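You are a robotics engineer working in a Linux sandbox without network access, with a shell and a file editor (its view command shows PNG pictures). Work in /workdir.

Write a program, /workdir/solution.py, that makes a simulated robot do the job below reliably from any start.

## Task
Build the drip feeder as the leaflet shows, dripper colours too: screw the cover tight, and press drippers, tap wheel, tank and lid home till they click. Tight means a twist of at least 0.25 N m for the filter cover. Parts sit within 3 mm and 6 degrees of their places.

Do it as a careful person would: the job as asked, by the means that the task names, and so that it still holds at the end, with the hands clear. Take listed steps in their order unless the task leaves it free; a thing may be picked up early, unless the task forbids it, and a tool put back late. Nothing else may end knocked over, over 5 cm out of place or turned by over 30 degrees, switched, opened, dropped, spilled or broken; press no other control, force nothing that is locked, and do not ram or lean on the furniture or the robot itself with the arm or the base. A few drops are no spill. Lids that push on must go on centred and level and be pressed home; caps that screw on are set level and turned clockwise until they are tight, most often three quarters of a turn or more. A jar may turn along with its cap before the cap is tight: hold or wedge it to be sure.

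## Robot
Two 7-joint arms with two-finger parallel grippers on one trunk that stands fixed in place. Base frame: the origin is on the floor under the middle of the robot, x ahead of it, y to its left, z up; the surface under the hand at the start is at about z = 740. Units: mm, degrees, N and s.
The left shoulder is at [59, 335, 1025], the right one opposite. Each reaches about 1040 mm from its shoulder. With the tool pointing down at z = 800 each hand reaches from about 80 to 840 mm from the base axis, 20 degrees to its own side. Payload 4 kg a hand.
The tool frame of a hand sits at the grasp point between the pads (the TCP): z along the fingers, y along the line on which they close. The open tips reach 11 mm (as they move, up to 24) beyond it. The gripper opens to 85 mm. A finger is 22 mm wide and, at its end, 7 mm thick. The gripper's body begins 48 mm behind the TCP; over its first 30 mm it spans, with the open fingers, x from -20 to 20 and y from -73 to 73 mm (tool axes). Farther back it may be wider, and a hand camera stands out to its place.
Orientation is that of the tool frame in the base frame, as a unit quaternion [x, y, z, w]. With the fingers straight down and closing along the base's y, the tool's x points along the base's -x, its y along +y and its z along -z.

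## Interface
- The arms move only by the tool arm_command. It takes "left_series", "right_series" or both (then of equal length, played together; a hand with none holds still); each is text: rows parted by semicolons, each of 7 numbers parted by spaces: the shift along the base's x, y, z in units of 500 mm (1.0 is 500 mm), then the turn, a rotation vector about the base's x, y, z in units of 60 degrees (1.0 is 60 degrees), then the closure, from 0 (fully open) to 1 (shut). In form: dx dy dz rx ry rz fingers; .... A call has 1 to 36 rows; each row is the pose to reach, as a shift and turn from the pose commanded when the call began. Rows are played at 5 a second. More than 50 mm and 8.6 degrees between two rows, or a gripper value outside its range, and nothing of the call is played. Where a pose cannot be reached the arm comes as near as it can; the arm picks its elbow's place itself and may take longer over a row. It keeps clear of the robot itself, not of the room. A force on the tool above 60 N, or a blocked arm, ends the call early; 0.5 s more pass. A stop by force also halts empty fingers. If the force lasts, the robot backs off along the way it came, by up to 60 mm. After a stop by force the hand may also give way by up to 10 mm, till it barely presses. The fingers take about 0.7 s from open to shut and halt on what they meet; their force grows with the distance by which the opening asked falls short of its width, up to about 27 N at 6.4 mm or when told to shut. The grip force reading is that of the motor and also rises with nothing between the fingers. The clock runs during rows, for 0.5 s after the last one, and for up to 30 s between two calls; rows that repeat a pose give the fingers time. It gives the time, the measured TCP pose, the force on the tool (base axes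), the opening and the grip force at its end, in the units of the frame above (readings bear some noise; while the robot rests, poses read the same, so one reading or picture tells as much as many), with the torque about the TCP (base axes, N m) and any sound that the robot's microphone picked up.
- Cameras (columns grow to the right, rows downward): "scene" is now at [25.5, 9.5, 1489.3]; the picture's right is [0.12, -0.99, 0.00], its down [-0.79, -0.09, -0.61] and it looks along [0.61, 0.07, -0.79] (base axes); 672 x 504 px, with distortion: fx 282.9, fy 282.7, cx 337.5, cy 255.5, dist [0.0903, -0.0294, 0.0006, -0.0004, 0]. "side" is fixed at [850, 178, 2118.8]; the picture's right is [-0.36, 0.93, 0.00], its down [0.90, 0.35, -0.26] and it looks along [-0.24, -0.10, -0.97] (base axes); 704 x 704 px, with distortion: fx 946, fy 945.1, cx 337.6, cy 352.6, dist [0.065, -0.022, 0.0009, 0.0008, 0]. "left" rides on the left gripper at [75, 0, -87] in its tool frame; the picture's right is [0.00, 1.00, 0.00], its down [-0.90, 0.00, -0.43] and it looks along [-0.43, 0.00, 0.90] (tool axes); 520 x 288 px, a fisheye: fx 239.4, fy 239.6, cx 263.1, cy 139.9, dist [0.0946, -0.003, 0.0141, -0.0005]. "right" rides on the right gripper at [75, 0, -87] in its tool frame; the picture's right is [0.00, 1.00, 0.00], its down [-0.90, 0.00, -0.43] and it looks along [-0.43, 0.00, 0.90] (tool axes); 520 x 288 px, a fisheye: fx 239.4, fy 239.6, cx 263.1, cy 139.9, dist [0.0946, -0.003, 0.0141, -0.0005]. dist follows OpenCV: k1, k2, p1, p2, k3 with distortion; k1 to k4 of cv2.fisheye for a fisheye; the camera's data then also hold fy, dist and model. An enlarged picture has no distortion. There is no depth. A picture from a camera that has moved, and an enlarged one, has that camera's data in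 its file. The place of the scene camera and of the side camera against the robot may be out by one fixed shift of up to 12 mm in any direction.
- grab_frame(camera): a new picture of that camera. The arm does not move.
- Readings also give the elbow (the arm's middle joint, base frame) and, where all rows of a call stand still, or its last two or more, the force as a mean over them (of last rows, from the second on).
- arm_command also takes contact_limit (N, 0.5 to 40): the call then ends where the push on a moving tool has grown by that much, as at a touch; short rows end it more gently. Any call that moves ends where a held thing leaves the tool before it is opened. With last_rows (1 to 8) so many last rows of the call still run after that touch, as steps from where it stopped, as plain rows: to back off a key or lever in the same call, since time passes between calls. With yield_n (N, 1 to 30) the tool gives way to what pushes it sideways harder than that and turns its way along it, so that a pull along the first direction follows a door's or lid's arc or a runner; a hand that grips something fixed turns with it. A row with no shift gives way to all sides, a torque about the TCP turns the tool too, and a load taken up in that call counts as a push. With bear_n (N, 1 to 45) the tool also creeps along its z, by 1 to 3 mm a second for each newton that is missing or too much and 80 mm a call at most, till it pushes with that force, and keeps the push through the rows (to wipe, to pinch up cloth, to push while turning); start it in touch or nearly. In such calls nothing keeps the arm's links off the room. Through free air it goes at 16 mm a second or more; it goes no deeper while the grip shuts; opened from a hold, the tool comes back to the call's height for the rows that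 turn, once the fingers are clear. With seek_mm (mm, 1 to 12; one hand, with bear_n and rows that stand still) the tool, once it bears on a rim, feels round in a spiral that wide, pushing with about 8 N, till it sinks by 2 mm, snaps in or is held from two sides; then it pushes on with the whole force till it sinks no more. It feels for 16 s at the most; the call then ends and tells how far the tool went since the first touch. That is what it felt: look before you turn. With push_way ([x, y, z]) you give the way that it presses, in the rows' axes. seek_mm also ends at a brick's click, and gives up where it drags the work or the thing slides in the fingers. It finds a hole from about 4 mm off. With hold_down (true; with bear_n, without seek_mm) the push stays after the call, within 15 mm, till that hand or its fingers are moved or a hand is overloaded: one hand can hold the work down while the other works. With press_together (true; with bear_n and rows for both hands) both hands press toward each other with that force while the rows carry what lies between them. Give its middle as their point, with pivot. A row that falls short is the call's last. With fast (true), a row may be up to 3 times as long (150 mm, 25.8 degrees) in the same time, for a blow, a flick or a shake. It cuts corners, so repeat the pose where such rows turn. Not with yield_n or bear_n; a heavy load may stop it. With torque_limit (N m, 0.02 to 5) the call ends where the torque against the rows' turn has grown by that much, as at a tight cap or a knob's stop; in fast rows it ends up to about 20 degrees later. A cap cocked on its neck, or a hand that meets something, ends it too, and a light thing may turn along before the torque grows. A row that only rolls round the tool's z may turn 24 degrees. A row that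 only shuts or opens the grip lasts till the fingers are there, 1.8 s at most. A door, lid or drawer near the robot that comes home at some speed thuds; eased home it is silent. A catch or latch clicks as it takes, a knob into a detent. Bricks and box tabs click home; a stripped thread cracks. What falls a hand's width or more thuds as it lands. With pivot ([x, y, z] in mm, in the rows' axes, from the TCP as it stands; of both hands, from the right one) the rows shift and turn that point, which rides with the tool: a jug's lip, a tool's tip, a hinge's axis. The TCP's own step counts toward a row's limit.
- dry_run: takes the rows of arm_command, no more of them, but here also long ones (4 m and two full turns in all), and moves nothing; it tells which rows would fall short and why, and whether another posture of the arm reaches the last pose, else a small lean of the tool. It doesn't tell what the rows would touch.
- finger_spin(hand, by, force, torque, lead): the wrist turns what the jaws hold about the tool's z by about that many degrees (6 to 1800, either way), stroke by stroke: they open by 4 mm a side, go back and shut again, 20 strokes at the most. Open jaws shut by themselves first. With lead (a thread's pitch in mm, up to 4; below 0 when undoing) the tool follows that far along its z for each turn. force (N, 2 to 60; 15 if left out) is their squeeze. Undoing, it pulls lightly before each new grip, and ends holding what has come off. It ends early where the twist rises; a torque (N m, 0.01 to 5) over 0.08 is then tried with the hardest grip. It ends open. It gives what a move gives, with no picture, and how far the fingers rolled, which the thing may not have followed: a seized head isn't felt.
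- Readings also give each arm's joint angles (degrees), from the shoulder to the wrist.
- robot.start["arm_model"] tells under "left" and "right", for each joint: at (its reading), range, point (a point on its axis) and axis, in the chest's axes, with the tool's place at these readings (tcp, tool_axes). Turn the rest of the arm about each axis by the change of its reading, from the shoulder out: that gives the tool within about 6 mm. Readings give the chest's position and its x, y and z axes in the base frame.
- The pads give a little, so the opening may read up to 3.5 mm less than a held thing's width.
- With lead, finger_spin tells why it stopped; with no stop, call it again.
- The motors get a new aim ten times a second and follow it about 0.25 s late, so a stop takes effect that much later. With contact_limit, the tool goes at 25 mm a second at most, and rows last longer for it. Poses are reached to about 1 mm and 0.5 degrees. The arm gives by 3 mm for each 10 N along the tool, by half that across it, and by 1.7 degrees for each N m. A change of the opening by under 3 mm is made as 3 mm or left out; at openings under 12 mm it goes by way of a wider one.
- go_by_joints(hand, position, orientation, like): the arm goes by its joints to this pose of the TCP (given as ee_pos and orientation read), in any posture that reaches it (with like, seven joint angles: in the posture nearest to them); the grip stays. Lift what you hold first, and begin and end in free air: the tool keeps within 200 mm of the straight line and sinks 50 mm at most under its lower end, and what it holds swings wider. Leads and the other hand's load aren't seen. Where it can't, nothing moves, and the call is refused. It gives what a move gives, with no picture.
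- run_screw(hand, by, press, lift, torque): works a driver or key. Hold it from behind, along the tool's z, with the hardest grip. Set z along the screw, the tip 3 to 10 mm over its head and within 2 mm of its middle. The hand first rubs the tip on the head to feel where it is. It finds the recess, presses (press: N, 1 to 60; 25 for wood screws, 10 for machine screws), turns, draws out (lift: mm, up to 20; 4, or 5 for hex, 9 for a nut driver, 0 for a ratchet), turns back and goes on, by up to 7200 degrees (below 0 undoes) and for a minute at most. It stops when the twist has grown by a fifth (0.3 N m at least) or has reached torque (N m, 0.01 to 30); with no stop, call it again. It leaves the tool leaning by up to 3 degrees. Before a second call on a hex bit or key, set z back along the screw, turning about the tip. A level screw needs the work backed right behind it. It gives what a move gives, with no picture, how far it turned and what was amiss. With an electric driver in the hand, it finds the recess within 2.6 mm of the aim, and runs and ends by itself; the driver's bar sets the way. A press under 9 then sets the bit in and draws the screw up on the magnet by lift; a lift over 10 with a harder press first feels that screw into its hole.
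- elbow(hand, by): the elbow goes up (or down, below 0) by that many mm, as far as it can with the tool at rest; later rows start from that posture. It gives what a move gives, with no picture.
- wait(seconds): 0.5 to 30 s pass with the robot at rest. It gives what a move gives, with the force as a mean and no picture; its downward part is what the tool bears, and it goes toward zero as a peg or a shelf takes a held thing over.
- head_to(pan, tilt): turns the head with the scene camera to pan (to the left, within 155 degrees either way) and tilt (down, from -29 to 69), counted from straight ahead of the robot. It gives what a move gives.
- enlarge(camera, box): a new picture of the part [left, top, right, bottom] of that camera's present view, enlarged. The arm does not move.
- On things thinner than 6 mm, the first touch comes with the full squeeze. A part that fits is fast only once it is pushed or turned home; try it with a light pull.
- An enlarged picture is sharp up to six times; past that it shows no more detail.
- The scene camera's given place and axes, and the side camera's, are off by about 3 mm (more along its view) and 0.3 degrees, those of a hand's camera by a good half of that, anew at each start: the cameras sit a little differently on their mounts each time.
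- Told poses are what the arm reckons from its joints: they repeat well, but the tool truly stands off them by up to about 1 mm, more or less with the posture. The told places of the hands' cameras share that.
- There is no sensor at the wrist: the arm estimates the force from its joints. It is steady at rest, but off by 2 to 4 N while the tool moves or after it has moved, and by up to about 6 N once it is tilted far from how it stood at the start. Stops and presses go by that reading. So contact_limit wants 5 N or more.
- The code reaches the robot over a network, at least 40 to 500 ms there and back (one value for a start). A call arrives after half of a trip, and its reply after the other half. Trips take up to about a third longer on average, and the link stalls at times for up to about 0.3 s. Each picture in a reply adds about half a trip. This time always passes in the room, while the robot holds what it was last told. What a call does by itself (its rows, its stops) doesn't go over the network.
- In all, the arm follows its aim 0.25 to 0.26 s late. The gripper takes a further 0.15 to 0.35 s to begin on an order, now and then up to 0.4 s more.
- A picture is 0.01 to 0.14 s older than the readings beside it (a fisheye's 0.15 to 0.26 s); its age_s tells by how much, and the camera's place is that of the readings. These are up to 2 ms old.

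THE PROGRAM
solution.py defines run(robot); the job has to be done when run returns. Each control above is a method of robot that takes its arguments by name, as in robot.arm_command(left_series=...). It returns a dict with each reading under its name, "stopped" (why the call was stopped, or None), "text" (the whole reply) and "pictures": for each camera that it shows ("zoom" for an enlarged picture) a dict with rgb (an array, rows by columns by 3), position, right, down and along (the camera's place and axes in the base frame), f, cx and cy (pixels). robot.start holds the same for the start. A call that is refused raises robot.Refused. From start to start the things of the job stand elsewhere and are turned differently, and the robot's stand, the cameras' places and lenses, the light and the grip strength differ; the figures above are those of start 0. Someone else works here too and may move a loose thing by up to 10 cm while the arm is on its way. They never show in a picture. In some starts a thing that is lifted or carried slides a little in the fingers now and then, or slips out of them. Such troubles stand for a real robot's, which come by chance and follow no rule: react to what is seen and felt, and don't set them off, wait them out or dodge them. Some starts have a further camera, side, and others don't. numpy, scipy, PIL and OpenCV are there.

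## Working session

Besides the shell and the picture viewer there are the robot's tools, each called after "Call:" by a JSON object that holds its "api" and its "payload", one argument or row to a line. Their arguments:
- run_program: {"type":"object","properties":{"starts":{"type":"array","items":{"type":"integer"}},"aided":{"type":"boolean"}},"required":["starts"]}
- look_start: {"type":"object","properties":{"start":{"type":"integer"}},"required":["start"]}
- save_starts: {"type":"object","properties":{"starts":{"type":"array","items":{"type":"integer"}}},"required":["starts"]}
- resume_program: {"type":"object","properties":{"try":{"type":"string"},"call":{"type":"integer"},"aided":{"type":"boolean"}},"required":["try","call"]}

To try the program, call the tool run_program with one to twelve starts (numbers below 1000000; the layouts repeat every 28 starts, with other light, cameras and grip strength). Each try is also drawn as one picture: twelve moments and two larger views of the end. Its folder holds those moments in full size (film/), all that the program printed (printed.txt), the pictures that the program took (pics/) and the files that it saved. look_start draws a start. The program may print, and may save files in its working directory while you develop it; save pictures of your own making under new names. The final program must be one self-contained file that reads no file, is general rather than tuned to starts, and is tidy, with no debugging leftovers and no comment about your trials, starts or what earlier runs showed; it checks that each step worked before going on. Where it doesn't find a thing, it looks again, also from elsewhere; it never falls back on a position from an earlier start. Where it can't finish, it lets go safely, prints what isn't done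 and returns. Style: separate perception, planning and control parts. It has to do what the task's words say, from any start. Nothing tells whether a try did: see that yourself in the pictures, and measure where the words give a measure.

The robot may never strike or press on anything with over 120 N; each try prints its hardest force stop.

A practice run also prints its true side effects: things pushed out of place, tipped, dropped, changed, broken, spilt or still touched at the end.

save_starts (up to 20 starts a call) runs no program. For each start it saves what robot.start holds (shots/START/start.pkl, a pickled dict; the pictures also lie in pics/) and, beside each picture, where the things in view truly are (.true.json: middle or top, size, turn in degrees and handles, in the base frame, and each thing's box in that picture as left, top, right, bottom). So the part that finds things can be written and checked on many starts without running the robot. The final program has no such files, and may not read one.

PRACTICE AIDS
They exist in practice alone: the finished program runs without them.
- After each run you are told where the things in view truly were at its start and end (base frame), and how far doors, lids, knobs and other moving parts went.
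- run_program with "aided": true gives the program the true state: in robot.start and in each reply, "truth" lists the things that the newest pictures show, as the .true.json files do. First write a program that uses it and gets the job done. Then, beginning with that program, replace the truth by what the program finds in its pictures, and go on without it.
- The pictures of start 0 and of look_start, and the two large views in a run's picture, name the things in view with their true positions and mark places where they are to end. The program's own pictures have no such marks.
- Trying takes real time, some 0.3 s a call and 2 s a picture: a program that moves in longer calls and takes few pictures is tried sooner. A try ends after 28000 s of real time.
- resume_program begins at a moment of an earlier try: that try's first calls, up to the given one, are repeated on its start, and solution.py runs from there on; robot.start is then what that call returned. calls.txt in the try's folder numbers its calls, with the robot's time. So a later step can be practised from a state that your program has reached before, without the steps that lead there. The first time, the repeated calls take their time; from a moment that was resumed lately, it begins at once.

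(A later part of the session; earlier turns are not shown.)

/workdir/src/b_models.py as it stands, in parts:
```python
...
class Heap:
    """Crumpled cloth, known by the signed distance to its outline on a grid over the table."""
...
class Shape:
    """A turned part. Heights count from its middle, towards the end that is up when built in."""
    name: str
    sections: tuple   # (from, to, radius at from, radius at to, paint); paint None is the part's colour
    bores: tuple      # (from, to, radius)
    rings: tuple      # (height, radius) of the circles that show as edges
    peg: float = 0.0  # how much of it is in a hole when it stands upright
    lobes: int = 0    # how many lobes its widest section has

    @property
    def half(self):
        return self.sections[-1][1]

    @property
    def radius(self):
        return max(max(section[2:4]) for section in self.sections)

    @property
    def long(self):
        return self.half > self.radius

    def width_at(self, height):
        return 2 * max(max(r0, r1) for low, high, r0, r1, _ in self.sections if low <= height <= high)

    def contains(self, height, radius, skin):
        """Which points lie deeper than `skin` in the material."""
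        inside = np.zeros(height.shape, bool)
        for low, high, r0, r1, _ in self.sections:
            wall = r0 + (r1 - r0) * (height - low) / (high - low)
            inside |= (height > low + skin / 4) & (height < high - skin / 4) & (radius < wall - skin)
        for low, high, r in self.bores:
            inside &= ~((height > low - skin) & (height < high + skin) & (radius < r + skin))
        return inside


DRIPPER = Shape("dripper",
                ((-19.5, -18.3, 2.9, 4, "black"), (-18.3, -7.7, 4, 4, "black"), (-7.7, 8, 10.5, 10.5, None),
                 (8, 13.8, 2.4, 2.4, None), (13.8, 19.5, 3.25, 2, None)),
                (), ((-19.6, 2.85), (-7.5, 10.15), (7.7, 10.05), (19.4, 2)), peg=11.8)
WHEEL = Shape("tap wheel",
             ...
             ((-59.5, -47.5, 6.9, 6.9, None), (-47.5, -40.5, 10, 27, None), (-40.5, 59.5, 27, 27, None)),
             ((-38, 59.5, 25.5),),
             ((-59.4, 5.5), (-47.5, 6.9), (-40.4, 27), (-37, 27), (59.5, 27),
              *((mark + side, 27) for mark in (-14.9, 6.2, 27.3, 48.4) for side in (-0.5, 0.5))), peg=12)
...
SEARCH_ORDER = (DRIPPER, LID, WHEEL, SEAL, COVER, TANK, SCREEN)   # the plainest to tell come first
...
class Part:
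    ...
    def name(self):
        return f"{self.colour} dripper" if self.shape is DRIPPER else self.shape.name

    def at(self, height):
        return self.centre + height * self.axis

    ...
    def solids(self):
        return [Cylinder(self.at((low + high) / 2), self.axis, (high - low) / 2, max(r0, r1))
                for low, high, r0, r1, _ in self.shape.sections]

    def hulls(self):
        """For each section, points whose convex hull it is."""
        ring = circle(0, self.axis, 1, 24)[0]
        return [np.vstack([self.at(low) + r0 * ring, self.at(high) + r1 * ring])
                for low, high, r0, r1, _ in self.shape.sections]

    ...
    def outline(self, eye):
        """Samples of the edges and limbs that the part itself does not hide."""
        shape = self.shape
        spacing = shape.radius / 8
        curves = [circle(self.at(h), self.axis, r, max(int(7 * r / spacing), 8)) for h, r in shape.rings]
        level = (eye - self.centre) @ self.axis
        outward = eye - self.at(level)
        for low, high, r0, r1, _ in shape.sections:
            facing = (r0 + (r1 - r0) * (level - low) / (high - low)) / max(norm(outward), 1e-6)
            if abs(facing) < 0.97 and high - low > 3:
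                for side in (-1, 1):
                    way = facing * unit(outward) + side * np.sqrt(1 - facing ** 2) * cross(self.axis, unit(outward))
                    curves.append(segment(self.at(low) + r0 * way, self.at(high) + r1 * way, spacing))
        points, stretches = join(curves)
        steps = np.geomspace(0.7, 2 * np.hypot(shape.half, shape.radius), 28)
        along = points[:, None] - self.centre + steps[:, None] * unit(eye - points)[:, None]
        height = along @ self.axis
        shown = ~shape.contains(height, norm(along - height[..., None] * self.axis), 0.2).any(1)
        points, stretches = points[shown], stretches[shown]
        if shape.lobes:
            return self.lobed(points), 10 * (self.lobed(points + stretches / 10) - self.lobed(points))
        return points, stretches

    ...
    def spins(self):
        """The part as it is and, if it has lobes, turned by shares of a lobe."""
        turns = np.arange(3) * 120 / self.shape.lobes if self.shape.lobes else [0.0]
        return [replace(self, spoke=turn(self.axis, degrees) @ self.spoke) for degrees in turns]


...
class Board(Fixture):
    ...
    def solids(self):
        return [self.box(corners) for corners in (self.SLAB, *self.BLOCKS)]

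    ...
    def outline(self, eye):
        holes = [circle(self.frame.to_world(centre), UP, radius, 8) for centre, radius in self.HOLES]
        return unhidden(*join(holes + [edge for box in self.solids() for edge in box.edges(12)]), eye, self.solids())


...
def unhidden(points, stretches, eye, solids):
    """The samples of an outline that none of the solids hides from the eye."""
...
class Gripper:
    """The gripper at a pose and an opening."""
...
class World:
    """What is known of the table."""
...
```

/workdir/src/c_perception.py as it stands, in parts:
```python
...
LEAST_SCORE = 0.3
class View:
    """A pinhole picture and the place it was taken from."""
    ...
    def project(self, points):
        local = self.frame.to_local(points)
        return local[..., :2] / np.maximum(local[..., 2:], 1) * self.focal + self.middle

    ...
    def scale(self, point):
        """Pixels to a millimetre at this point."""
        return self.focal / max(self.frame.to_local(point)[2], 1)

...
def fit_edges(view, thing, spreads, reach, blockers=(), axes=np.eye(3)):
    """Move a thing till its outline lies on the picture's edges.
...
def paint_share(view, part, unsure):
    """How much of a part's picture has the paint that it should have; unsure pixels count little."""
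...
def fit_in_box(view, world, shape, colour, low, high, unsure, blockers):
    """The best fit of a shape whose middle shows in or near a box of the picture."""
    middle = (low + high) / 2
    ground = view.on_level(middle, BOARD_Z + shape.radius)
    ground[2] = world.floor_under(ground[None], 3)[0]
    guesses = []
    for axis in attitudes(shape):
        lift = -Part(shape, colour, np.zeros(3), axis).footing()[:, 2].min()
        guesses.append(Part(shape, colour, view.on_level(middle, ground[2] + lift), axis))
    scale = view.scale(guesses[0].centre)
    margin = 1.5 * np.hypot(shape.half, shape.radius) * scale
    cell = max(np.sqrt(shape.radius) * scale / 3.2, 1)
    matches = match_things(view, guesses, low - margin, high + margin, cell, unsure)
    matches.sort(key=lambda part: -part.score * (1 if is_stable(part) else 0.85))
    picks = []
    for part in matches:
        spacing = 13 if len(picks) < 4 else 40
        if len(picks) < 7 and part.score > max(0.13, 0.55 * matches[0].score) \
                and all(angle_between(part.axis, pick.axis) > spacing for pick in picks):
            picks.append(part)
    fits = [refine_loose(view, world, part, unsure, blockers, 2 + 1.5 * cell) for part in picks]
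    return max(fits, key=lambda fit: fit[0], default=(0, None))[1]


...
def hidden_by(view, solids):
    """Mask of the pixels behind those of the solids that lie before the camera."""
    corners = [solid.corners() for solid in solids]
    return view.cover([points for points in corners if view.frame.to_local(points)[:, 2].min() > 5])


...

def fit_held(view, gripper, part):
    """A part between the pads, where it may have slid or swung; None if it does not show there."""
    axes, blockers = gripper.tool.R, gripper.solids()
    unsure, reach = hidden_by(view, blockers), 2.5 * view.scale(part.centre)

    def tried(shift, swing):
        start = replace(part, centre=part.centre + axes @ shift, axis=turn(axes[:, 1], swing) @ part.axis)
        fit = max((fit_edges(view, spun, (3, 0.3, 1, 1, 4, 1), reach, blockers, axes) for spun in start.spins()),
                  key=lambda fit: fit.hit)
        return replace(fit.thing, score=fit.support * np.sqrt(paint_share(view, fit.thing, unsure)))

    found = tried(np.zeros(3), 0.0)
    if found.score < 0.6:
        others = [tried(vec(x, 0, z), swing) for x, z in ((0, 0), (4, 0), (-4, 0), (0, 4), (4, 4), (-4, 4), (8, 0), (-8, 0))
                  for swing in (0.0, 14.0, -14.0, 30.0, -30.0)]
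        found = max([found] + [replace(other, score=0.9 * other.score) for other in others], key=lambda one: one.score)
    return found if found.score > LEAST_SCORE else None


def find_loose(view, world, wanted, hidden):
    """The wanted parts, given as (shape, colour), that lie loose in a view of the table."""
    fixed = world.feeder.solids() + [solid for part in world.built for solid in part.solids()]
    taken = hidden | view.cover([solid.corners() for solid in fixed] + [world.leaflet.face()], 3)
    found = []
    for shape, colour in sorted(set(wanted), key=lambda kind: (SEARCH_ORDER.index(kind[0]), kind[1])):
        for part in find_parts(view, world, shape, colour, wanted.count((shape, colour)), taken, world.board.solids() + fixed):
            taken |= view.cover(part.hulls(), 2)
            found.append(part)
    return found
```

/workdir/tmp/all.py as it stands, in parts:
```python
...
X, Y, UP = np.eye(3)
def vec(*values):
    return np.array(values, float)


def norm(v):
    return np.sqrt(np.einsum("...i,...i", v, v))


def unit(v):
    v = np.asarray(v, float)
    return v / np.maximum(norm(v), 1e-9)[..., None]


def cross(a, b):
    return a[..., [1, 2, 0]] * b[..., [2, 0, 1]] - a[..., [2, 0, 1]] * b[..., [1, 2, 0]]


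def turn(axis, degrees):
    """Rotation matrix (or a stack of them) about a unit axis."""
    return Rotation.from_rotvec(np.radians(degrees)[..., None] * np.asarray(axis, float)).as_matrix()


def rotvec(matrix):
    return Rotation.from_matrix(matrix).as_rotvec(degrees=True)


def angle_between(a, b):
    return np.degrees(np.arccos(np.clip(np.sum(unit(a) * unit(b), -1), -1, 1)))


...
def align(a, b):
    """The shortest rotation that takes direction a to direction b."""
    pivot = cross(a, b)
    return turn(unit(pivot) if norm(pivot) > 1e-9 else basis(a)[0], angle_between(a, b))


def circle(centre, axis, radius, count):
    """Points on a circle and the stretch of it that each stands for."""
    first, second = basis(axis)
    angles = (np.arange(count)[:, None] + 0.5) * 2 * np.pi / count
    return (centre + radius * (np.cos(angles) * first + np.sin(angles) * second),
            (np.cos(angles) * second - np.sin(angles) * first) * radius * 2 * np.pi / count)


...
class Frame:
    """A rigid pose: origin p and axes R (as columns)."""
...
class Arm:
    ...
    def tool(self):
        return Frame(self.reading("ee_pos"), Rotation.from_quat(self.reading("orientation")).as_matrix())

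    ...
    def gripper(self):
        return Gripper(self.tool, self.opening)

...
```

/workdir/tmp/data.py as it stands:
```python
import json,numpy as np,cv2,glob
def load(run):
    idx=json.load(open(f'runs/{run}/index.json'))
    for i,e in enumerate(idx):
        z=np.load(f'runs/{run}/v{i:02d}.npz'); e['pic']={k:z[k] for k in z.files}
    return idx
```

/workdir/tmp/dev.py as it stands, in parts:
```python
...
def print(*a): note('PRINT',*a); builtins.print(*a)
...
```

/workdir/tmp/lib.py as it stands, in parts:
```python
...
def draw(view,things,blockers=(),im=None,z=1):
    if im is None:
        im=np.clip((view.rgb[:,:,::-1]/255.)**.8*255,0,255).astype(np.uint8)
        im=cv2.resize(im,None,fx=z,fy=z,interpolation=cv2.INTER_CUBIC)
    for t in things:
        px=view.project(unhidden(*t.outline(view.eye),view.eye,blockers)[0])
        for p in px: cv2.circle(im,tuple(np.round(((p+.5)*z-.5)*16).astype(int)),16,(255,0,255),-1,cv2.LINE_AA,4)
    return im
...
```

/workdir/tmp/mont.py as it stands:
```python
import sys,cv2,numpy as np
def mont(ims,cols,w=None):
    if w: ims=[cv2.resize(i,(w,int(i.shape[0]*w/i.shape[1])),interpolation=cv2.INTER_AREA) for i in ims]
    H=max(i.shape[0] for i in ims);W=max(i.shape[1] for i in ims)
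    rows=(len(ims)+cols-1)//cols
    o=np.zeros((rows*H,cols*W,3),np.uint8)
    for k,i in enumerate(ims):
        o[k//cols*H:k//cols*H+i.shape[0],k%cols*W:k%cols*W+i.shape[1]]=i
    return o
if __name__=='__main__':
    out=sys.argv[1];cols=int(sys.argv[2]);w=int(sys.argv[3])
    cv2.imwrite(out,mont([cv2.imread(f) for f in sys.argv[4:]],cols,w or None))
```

View /workdir/tmp/m1.png

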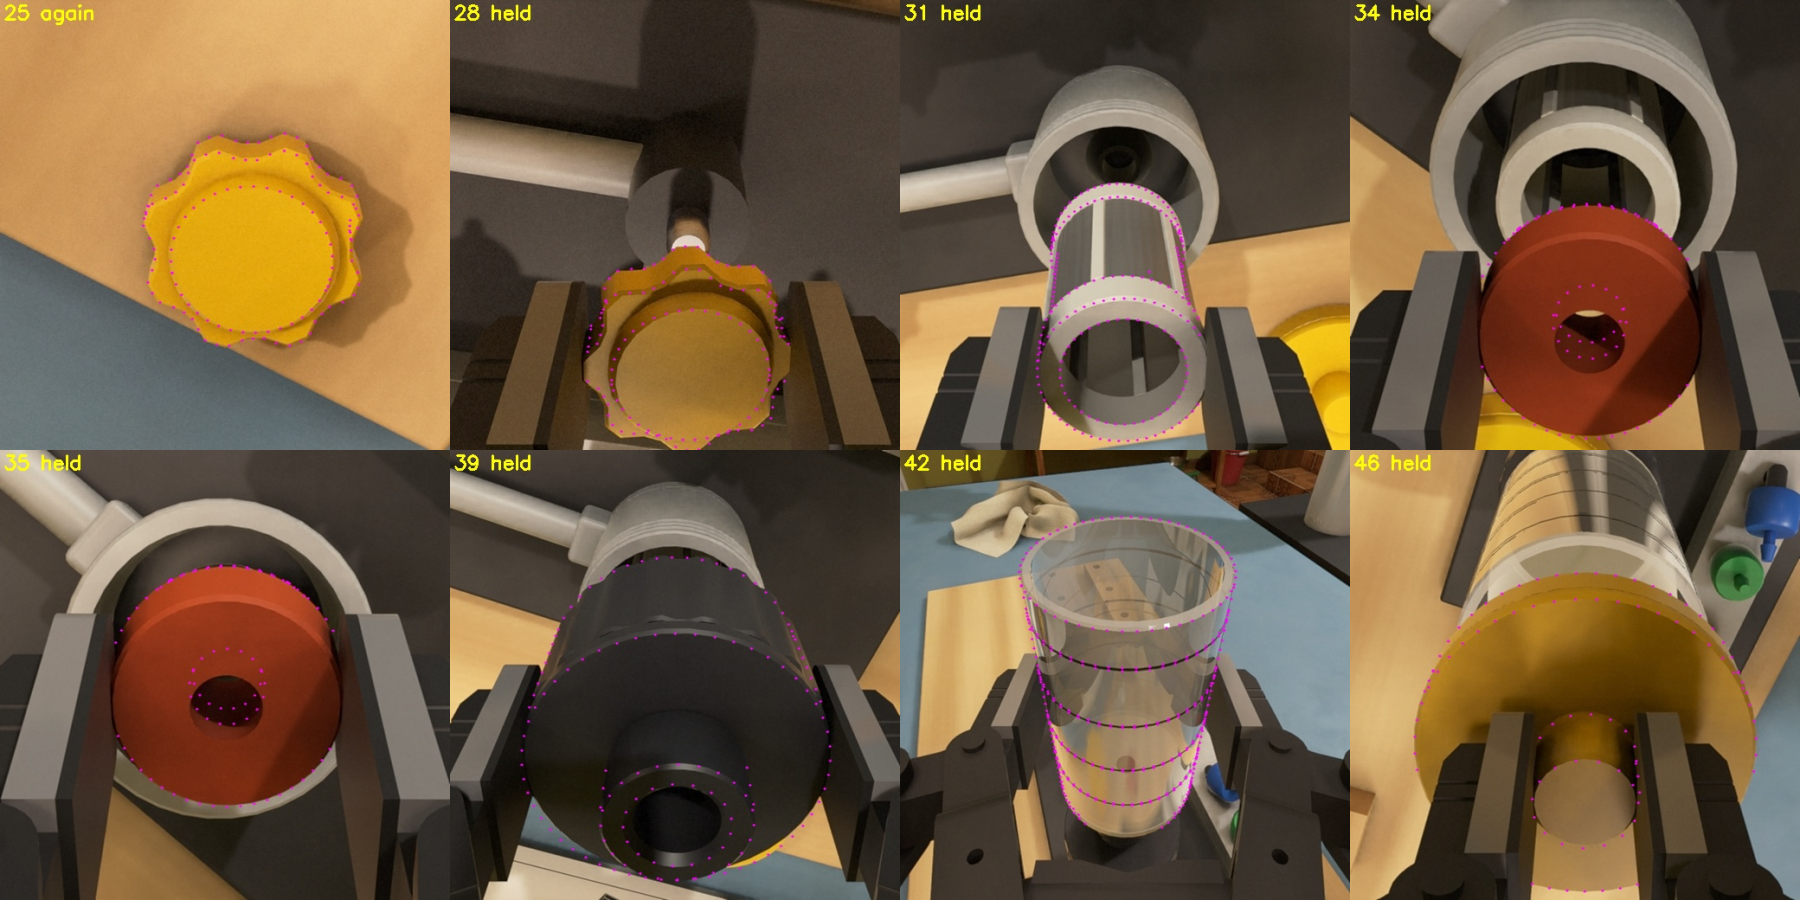

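```bash
cd /workdir && cat > tmp/lg.sh <<'E'
#!/bin/bash
# lg.sh run pattern before after
sed 's/stopped in row [0-9]* ([a-z]* hand): the force on the tool changed by as much as was asked; the commanded pose now lies on the row.s line, as far along as the tool got/LIM/g' /workdir/runs/$1/log.txt | grep -E -B${3:-0} -A${4:-0} "$2" | cut -c1-${5:-200}
E
chmod +x tmp/lg.sh; tmp/lg.sh 011_start4 'nothing in' 6 0; tmp/lg.sh 011_start14 'nothing in' 6 0; tmp/lg.sh 011_start14 'no clear' 7 2;  tmp/lg.sh 011_start4 'no clear' 5 2; python3 tmp/mont.py tmp/m1.png 3 500 runs/011_start4/d0{19,21}.jpg runs/011_start14/d022.jpg
```

```text
  #155 t309 r 12 p [ 529.1 -236.4  848.8] F [ 0.2 -0.5 -0.4] Tz -0.06 o 52.1 g 0.1
 d19 again blue dripper moved [ 3.3 -0.2 -0.3] ax [0.49, 0.87, 0.01] s 0.76 err [1.4 1.5 0.8] tilt 90/90
  #157 t312 r 3 p [ 532.8 -236.7  806.9] F [-1.8  1.2  1.3] Tz 0.19 o 52.1 g 0.0
  #158 t314 r 7 contact_limit=8 p [ 531.7 -236.6  779. ] F [-0.3  0.6  1.3] Tz 0.11 o 52.1 g 0.0
  #159 t316 r 3 p [ 531.9 -236.5  779.3] F [-0.2  0.6  1.4] Tz 0.11 o 24.4 g 0.5
  #160 t318 r 4 p [ 531.7 -236.8  824.5] F [-0.5  0.5 -1.4] Tz -0.23 o 24.1 g 0.2
TROUBLE nothing in the fingers
  #171 t382 r 16 p [ 583.3 -251.7  851. ] F [-0.1  0.1 -1.7] Tz 0.17 o 51.2 g 0.1
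 d22 again green dripper moved [ 0.   0.1 -0.2] ax [-0.52, -0.86, -0.0] s 0.88 err [-0.2 -0.5  0.5] tilt 90/90
  #173 t385 r 3 p [ 584.  -251.2  807.9] F [ 0.9 -1.   0.1] Tz 0.07 o 51.2 g 0.1
  #174 t388 r 7 contact_limit=8 p [ 584.2 -251.1  781.8] F [ 1.4  0.9 -0.3] Tz 0.08 o 51.2 g 0.1
  #175 t390 r 3 p [ 584.2 -251.1  781.9] F [ 1.4  1.  -0.4] Tz 0.08 o 24.4 g 0.3
  #176 t391 r 4 p [ 584.  -250.6  827. ] F [ 2.  -1.  -0.4] Tz 0.19 o 24.4 g 0.5
TROUBLE nothing in the fingers
== green dripper fit right c4.5 at [462.7 -81.5 750.5] ax [ 0.9 -0.  -0.4] mid [-7.1 -0.  22.3] open 37.0 z [-0.4  0.  -0.9] gz [ 0.9 -0.  -0.4] 2.3s
  #38 t83 r 16 p [504.9 -85.3 834. ] F [ 0.5  0.4 -1. ] Tz 0.14 o 37.2 g 0.1
 d4 again green dripper moved [1.8 0.3 0. ] ax [0.99, -0.11, -0.01] s 0.74 err [ 1.5 -0.2  0.5] tilt 90/91
  #40 t86 r 3 p [490.6 -84.1 792.9] F [-0.6 -0.6  1.7] Tz -0.01 o 37.2 g 0.1
  #41 t88 r 7 contact_limit=8 p [479.7 -83.3 768.3] F [1.2 0.8 0.4] Tz 0.1 o 37.2 g 0.1
  #42 t90 r 3 p [480.  -83.3 768.6] F [1.3 0.9 0.6] Tz 0.1 o 20.7 g 39.0
  #43 t92 r 4 p [480.5 -82.7 813.9] F [ 0.4  0.  -0.2] Tz -0.07 o 20.7 g 38.7
TROUBLE no clear way
  #44 t94 l 3 p [ 380.   560.3 1000. ] F [-0.3  1.2 -0.7] Tz 0.01 o 60.5 g 0.0
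  #45 t96 r 3 p [480.5 -82.7 813.8] F [ 0.4  0.  -0.2] Tz -0.07 o 59.6 g 0.0
--
  #133 t295 r 22 p [ 380.2 -560.6  999.6] F [ 0.4  0.1 -0.2] Tz 0.17 o 54.9 g 0.1
  #135 t300 l 19 p [ 429.1 -129.9  833.1] F [-0.8  1.4 -1.8] Tz -0.09 o 37.2 g 0.0
 d17 again blue dripper moved [-0.4 -0.5 -1.9] ax [-0.18, -0.98, -0.01] s 0.7 err [-0.8 -1.5  0.3] tilt 90/91
  #137 t303 l 3 p [ 430.7 -117.5  793.5] F [-0.6  0.7 -0.7] Tz 0.04 o 37.2 g 0.1
  #138 t306 l 7 contact_limit=8 p [ 432.1 -105.9  768.1] F [-0.6  1.1 -1.1] Tz 0.06 o 37.2 g 0.1
  #139 t308 l 3 p [ 432.1 -105.9  768.2] F [-1.   1.2 -0.8] Tz 0.05 o 20.4 g 38.9
  #140 t309 l 4 p [ 431.9 -105.3  813.3] F [-0.7  2.  -2.4] Tz -0.11 o 20.4 g 38.8
TROUBLE no clear way
  #141 t312 l 3 p [ 431.9 -105.2  812.8] F [-0.6  1.9 -2.4] Tz -0.11 o 59.6 g 0.0
  #142 t314 r 3 p [ 380.3 -560.5  999.6] F [ 1.1  0.4 -1.1] Tz 0.21 o 59.6 g 0.2
released [-0.2  0.4  1. ]
  #314 t642 l 6 p [608.9  99.3 934.3] F [ 0.2 -0.2  0. ] Tz 0.13 o 59.6 g 0.1
  #315 t643 l 2 p [608.9  99.1 933.8] F [ 0.1 -0.2  0.1] Tz 0.14 o 59.6 g 0.0
seated [ 1.4 -0.7  1.1] [-0.  0.  1.] 0.9
== tank lid fit left c1.6 at [697.2 119.  763.7] ax [ 0.  0. -1.] mid [-0.  -0.  26.4] open 33.6 z [-0.  0. -1.] gz [ 0.  0. -1.] 0.8s
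TROUBLE no clear way
  #317 t646 l 3 p [608.9  99.1 933.9] F [ 0.2 -0.3  0.1] Tz 0.13 o 59.6 g 0.1
  #318 t648 r 3 p [ 380.2 -560.1 1000.1] F [-0.5  0.6  0.2] Tz -0.05 o 59.9 g 0.1
```

View /workdir/tmp/m1.png

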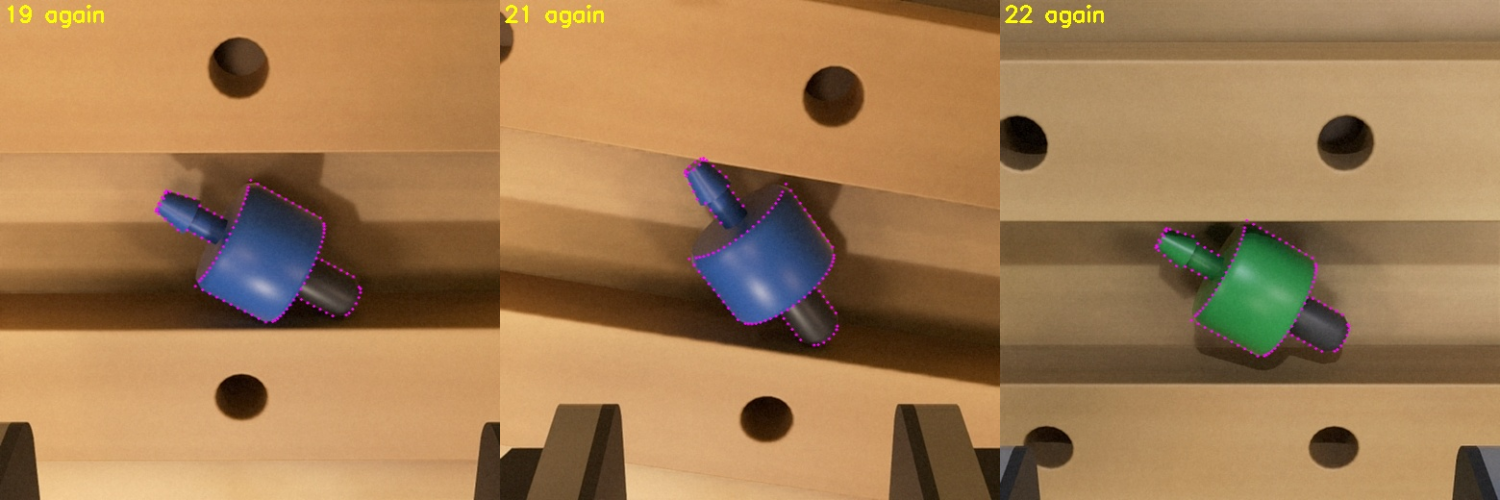

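```bash
cd /workdir && sed -n '28,31p' runs/011_start4/calls.txt | cut -c1-400; python3 - <<'E'
import re,numpy as np
np.set_printoptions(precision=2,suppress=True)
rows=[]
for run in ('011_start4','011_start14'):
    L=open(f'/workdir/runs/{run}/log.txt').read().split('\n')
    for i,l in enumerate(L):
        if l.startswith('touch'):
            t=np.array(re.findall(r'-?\d+\.?\d*',l),float)
            prev=[np.array(re.findall(r'-?\d+\.?\d*',x.split('p [')[1].split(']')[0]),float) for x in L[i-2:i]]
            home=prev[1]-t
            rows.append(np.r_[(prev[0]-home)[:2],t])
print(np.array(rows))
E
```

```text
28 49.0 s arm_command
29 49.3 s enlarge
30 50.7 s arm_command
31 54.0 s arm_command
[[-0.8  0.   1.5  0.9 -1.7]
 [-0.3 -0.4  1.2 -0.5 -0.2]
 [-0.2  0.  -0.4  0.   8.2]
 [ 0.1  0.4  0.9  1.1  5.9]
 [-0.2  0.2 -0.1 -0.1 -1.7]
 [ 0.5  0.2 -0.2  0.2 -0.9]
 [-0.1  0.3  0.1 -0.6  2.7]
 [-0.2 -0.3  0.7 -0.  -3.5]
 [ 0.4  0.  -0.5  0.1 -5.3]
 [ 0.2  0.2  0.4 -0.8  9.3]
 [ 0.   0.4  0.1  0.2  2.7]
 [ 0.3 -0.1 -0.4  0.2  9.3]
 [ 0.8 -0.2  0.8 -0.7 -0.2]
 [ 0.4 -0.6  0.7 -0.8 -0.7]
 [-0.7  0.1  1.3  0.5 -0.6]
 [ 0.   0.1  0.8  0.  -0. ]
 [ 0.2  0.4  0.  -0.5  6.3]]
```

```bash
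cd /workdir && cat >> tmp/lib.py <<'E'
import pickle,glob
SH={s.name:s for s in SEARCH_ORDER}
def unplain(x):
    if isinstance(x,tuple) and x and isinstance(x[0],str):
        k=x[0]
        if k=='Part': return Part(SH[x[1]],*x[2:])
        if k=='Gripper': return Gripper(Frame(x[1],x[2]),x[3])
        if k in('Board','Feeder','Leaflet'): return globals()[k](Frame(x[1],x[2]),x[3])
        if k=='World': return World(unplain(x[1]),unplain(x[2]),unplain(x[3]),[Heap(*h) for h in x[4]],unplain(x[5]),unplain(x[6]))
        if k=='Shape': return SH[x[1]]
    if isinstance(x,list) and x and isinstance(x[0],tuple): return [unplain(y) for y in x]
    return x
def dump(f):
    d=pickle.load(open(f if f.startswith(('/','runs')) else f'/workdir/runs/{f}.pkl','rb'))
    d={k:unplain(v) for k,v in d.items()}
    d['view']=View(cv2.imdecode(d['png'],1),Frame(d['p'],d['R']),d['focal'],d['middle']); d['file']=f
    if 'world' in d and 'part' in d:
        m=[p for p in d['world'].loose if norm(p.centre-d['part'].centre)<1e-6]
        if m: d['part']=m[0]
    return d
def dumps(pat,tag):
    for f in sorted(glob.glob(f'runs/{pat}/d*.pkl')):
        if pickle.load(open(f,'rb'))['tag']==tag: yield dump(f)
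def true_of(d,part):
    T=[t for t in d['truth'] or [] if t['name']==part.name]
    return min(T,key=lambda t:norm(part.centre-t['centre'])) if T else None
E
python3 - <<'E'
p='/workdir/src/c_perception.py'; s=open(p).read()
i=s.index('def fit_held'); j=s.index('def find_loose')
s=s[:i]+'''def fit_held(view, gripper, part):
    """A part between the pads, or None if it does not show there.

    Its distance from the camera is hard to see, so it is taken over unless the part has plainly slid.
    """
    sight, across = unit(part.centre - view.eye), gripper.tool.R[:, 1]
    axes = np.array([cross(across, sight), across, sight]).T
    blockers = gripper.solids()
    unsure, reach = hidden_by(view, blockers), 2.5 * view.scale(part.centre)

    def tried(shift, swing, depth_spread):
        start = replace(part, centre=part.centre + axes @ shift, axis=turn(across, swing) @ part.axis)
        wobble = 6 if part.shape.lobes else 0.3
        fit = max((fit_edges(view, spun, (2, 0.3, depth_spread, wobble, 2, wobble), reach, blockers, axes)
                   for spun in start.spins()), key=lambda fit: fit.hit)
        paint = paint_share(view, fit.thing, unsure)
        return fit.hit * fit.support * (0.5 + paint), replace(fit.thing, score=fit.support * np.sqrt(paint))

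    evidence, found = tried(np.zeros(3), 0.0, 0.03)
    if found.score < 0.55 or norm(found.centre - part.centre) > 2.5:
        others = [tried(vec(shift, 0, 0), swing, 3) for shift in (0, 4, -4, 8, -8) for swing in (0.0, 15.0, -15.0, 32.0, -32.0)]
        _, found = max([(1.2 * evidence, found)] + others, key=lambda one: one[0])
    return found if found.score > LEAST_SCORE else None


'''+s[j:]
open(p,'w').write(s)
E
cat > tmp/t14.py <<'E'
from lib import *
ims=[]
for d in dumps(sys.argv[1],'held'):
    g,p=d['gripper'],d['part']
    if len(sys.argv)>2 and sys.argv[2] not in p.name: continue
    t=time.time(); r=fit_held(d['view'],g,p); T=true_of(d,p)
    if r is None: print(d['file'],'NONE'); continue
    print(d['file'][5:-4],p.name[:8],'slid',((r.centre-p.centre)@g.tool.R).round(1),'sw',(rotvec(align(p.axis,r.axis))@g.tool.R).round(0),'s',round(r.score,2),*(('err',(r.centre-T['centre']).round(1),T['tilt'],round(angle_between(r.axis,UP))) if T else ()),f'{time.time()-t:.1f}')
    ims.append(draw(d['view'],[r],g.solids()))
cv2.imwrite('tmp/m1.png',mont(ims[:12],4,400))
E
export OMP_NUM_THREADS=1 OPENBLAS_NUM_THREADS=1; python3 tmp/t14.py 011_start4 | awk 'NR%2==1'
```

```text
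011_start4/d002 green dr slid [-0.3  0.8 -0.2] sw [ 0. -0.  0.] s 0.66 err [-1.8  2.   0.1] 3 1 0.1
011_start4/d005 red drip slid [-0.6  0.3 -0.4] sw [-0. -0.  0.] s 0.78 err [-0.2  0.3 -1.1] 1 0 0.1
011_start4/d008 blue dri slid [-2.5 -0.1  3.8] sw [ 0. -1.  0.] s 0.52 err [-0.9  2.1 -2.5] 2 1 0.3
011_start4/d013 red drip slid [-3.4  0.6  2.4] sw [ 0. -2.  0.] s 0.75 err [ 1.7  1.3 -2.6] 0 2 0.3
011_start4/d017 green dr slid [-1.3  0.3 -0.9] sw [ 0. -1.  0.] s 0.59 err [0.9 1.1 4.2] 1 2 0.1
011_start4/d023 blue dri slid [-2.7 -0.4  2.8] sw [-0. -2. -0.] s 0.53 err [ 0.2  1.8 -1.8] 1 2 0.2
011_start4/d028 tap whee slid [-0.3 -0.2 -0.2] sw [ 8. -1.  0.] s 0.59 err [-0.4  0.5  0.4] 8 7 0.1
011_start4/d031 filter s slid [-0.2  0.5 -0.1] sw [ 1.  0. -0.] s 0.58 err [-0.8  1.4  0.5] 1 1 0.1
011_start4/d034 orange s slid [0.2 0.1 0.1] sw [ 0.  3. -0.] s 0.54 err [-1.3 -0.5  0.4] 1 4 0.2
011_start4/d039 filter c slid [-0.8  0.5 -0.6] sw [ 0. -0. -0.] s 0.51 err [-0.5  0.2  0.1] 0 1 0.3
011_start4/d042 feed tan slid [-1.6  0.2 -1.3] sw [ 0. -0.  0.] s 0.58 err [0.6 1.6 0.2] 0 1 0.1
011_start4/d046 tank lid slid [ 0.  -0.2  0. ] sw [-0. -1. -0.] s 0.49 err [ 0.4 -0.8 -0. ] 3 1 0.2
```

```bash
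cd /workdir && python3 - <<'E'
p='/workdir/src/b_models.py'; s=open(p).read()
s=s.replace('''                ((-19.5, -18.3, 2.9, 4, "black"), (-18.3, -7.7, 4, 4, "black"), (-7.7, 8, 10.5, 10.5, None),
                 (8, 13.8, 2.4, 2.4, None), (13.8, 19.5, 3.25, 2, None)),
                (), ((-19.6, 2.85), (-7.5, 10.15), (7.7, 10.05), (19.4, 2)), peg=11.8)''',
'''                ((-19.5, -18.3, 2.9, 4, "black"), (-18.3, -7.7, 4, 4, "black"), (-7.7, -6.9, 9.7, 10.5, None),
                 (-6.9, 7, 10.5, 10.5, None), (7, 7.8, 10.5, 9.7, None), (7.8, 13.8, 2.4, 2.4, None),
                 (13.8, 19.5, 3.25, 2, None)),
                (), ((-19.6, 2.85), (-7.7, 9.7), (7.8, 9.7), (19.4, 2)), bevels=((-6.9, 10.5), (7, 10.5)), peg=11.8)''')
s=s.replace('''    peg: float = 0.0 ''','''    bevels: tuple = ()  # (height, radius) of the circles that show only against the background
    peg: float = 0.0 ''')
s=s.replace('''        curves = [circle(self.at(h), self.axis, r, max(int(7 * r / spacing), 8)) for h, r in shape.rings]
''','''        curves = [circle(self.at(h), self.axis, r, max(int(7 * r / spacing), 8)) for h, r in shape.bevels + shape.rings]
        soft = sum(len(points) for points, _ in curves[:len(shape.bevels)])
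''')
s=s.replace('''        steps = np.geomspace(0.7, 2 * np.hypot(shape.half, shape.radius), 28)
        along = points[:, None] - self.centre + steps[:, None] * unit(eye - points)[:, None]
        height = along @ self.axis
        shown = ~shape.contains(height, norm(along - height[..., None] * self.axis), 0.2).any(1)
''','''        sight = unit(eye - points)[:, None]
        shown = ~self.contains(points[:, None] + np.geomspace(0.7, 2 * shape.size, 28)[:, None] * sight, 0.2).any(1)
        shown[:soft] &= ~self.contains((points[:, None] + vec(-1.5, -0.5, 0.5)[:, None] * sight)[:soft], 0.04).any(1)
''')
# move contains to Part
i=s.index('    def contains(self, height, radius, skin):'); j=s.index('DRIPPER = Shape')
s=s[:i].rstrip('\n')+'\n\n\n'+s[j:]
s=s.replace('''    def hulls(self):''','''    def contains(self, points, skin):
        """Which points lie deeper than `skin` in the material."""
        height = (points - self.centre) @ self.axis
        radius = norm(points - self.at(height[..., None]))
        inside = np.zeros(height.shape, bool)
        for low, high, r0, r1, _ in self.shape.sections:
            wall = r0 + (r1 - r0) * (height - low) / (high - low)
            inside |= (height > low + skin / 4) & (height < high - skin / 4) & (radius < wall - skin)
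        for low, high, r in self.shape.bores:
            inside &= ~((height > low - skin) & (height < high + skin) & (radius < r + skin))
        return inside

    def hulls(self):''')
s=s.replace('''    @property
    def long(self):''','''    @property
    def size(self):
        """No point of it lies farther from its middle."""
        return np.hypot(self.half, self.radius)

    @property
    def long(self):''')
s=s.replace("((-59.4, 5.5), (-47.5, 6.9), (-40.4, 27), (-37, 27), (59.5, 27),","((-59.4, 5.5), (-47.5, 6.9), (-40.4, 27), (-37, 27), (59.5, 27), (59.5, 25),").replace("((-38, 59.5, 25.5),)","((-38, 59.5, 25),)")
open(p,'w').write(s)
p='/workdir/src/c_perception.py'; s=open(p).read()
s=s.replace("1.5 * np.hypot(shape.half, shape.radius) * scale","1.5 * shape.size * scale")
open(p,'w').write(s)
E
cat > tmp/t15.py <<'E'
from lib import *
ims=[]
for f in sys.argv[1:]:
    d=dump(f); g,p,v=d['gripper'],d['part'],d['view']
    r=fit_held(v,g,p); c=v.project(r.centre); z=700/(2.1*r.shape.size*v.scale(r.centre))
    M=np.array([[z,0,350-z*c[0]],[0,z,350-z*c[1]]])
    im=cv2.warpAffine(np.clip((v.rgb[:,:,::-1]/255.)**.6*255,0,255).astype(np.uint8),M,(700,700),flags=cv2.INTER_CUBIC)
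    for q in v.project(unhidden(*r.outline(v.eye),v.eye,g.solids())[0]): cv2.circle(im,tuple(np.round((M@np.r_[q,1])*16).astype(int)),20,(255,0,255),-1,cv2.LINE_AA,4)
    ims.append(im)
cv2.imwrite('tmp/m1.png',mont(ims,3,620))
E
export OMP_NUM_THREADS=1 OPENBLAS_NUM_THREADS=1; python3 tmp/t14.py '011_start*' dripper | awk 'NR%2==1'; python3 tmp/t15.py 011_start4/d0{02,05,08,13,34,42}
```

```text
011_start14/d002 red drip slid [ 0.3 -0.4  0.2] sw [ 0. -1. -0.] s 0.73 err [0.7 0.6 1. ] 0 1 0.1
011_start14/d007 red drip slid [ 0.  -0.5  0. ] sw [-0. -1. -0.] s 0.65 err [ 0.2 -0.2  1. ] 1 1 0.1
011_start14/d010 green dr slid [-3.  -1.1  2.5] sw [-0. -1. -0.] s 0.75 err [ 0.5  1.6 -1.3] 1 0 0.3
011_start14/d013 blue dri slid [ 0.2 -0.5  0.1] sw [-0. -1. -0.] s 0.63 err [-0.7  1.   1.4] 3 1 0.1
011_start14/d020 blue dri slid [-3.4 -0.5  5.7] sw [-0. -1. -0.] s 0.84 err [-0.  -0.  -1.3] 2 1 0.3
011_start4/d002 green dr slid [0.1 0.8 0. ] sw [0. 0. 0.] s 0.72 err [-2.1  1.8 -0.1] 3 0 0.1
011_start4/d005 red drip slid [-0.6  0.3 -0.4] sw [-0. -1.  0.] s 0.78 err [-0.2  0.3 -1.1] 1 1 0.1
011_start4/d008 blue dri slid [-1.1 -0.3  2.1] sw [0. 1. 0.] s 0.58 err [-0.9  1.5 -0.4] 2 1 0.3
011_start4/d013 red drip slid [-1.1  0.6 -0.8] sw [ 0. -2.  0.] s 0.61 err [-0.3 -0.4  0.4] 0 1 0.1
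011_start4/d017 green dr slid [-0.8  0.4 -0.5] sw [-0.  1. -0.] s 0.6 err [0.3 0.7 4.3] 1 1 0.1
011_start4/d023 blue dri slid [-2.  -0.4  1.9] sw [-0. -0. -0.] s 0.55 err [ 0.1  1.3 -0.8] 1 0 0.3
```

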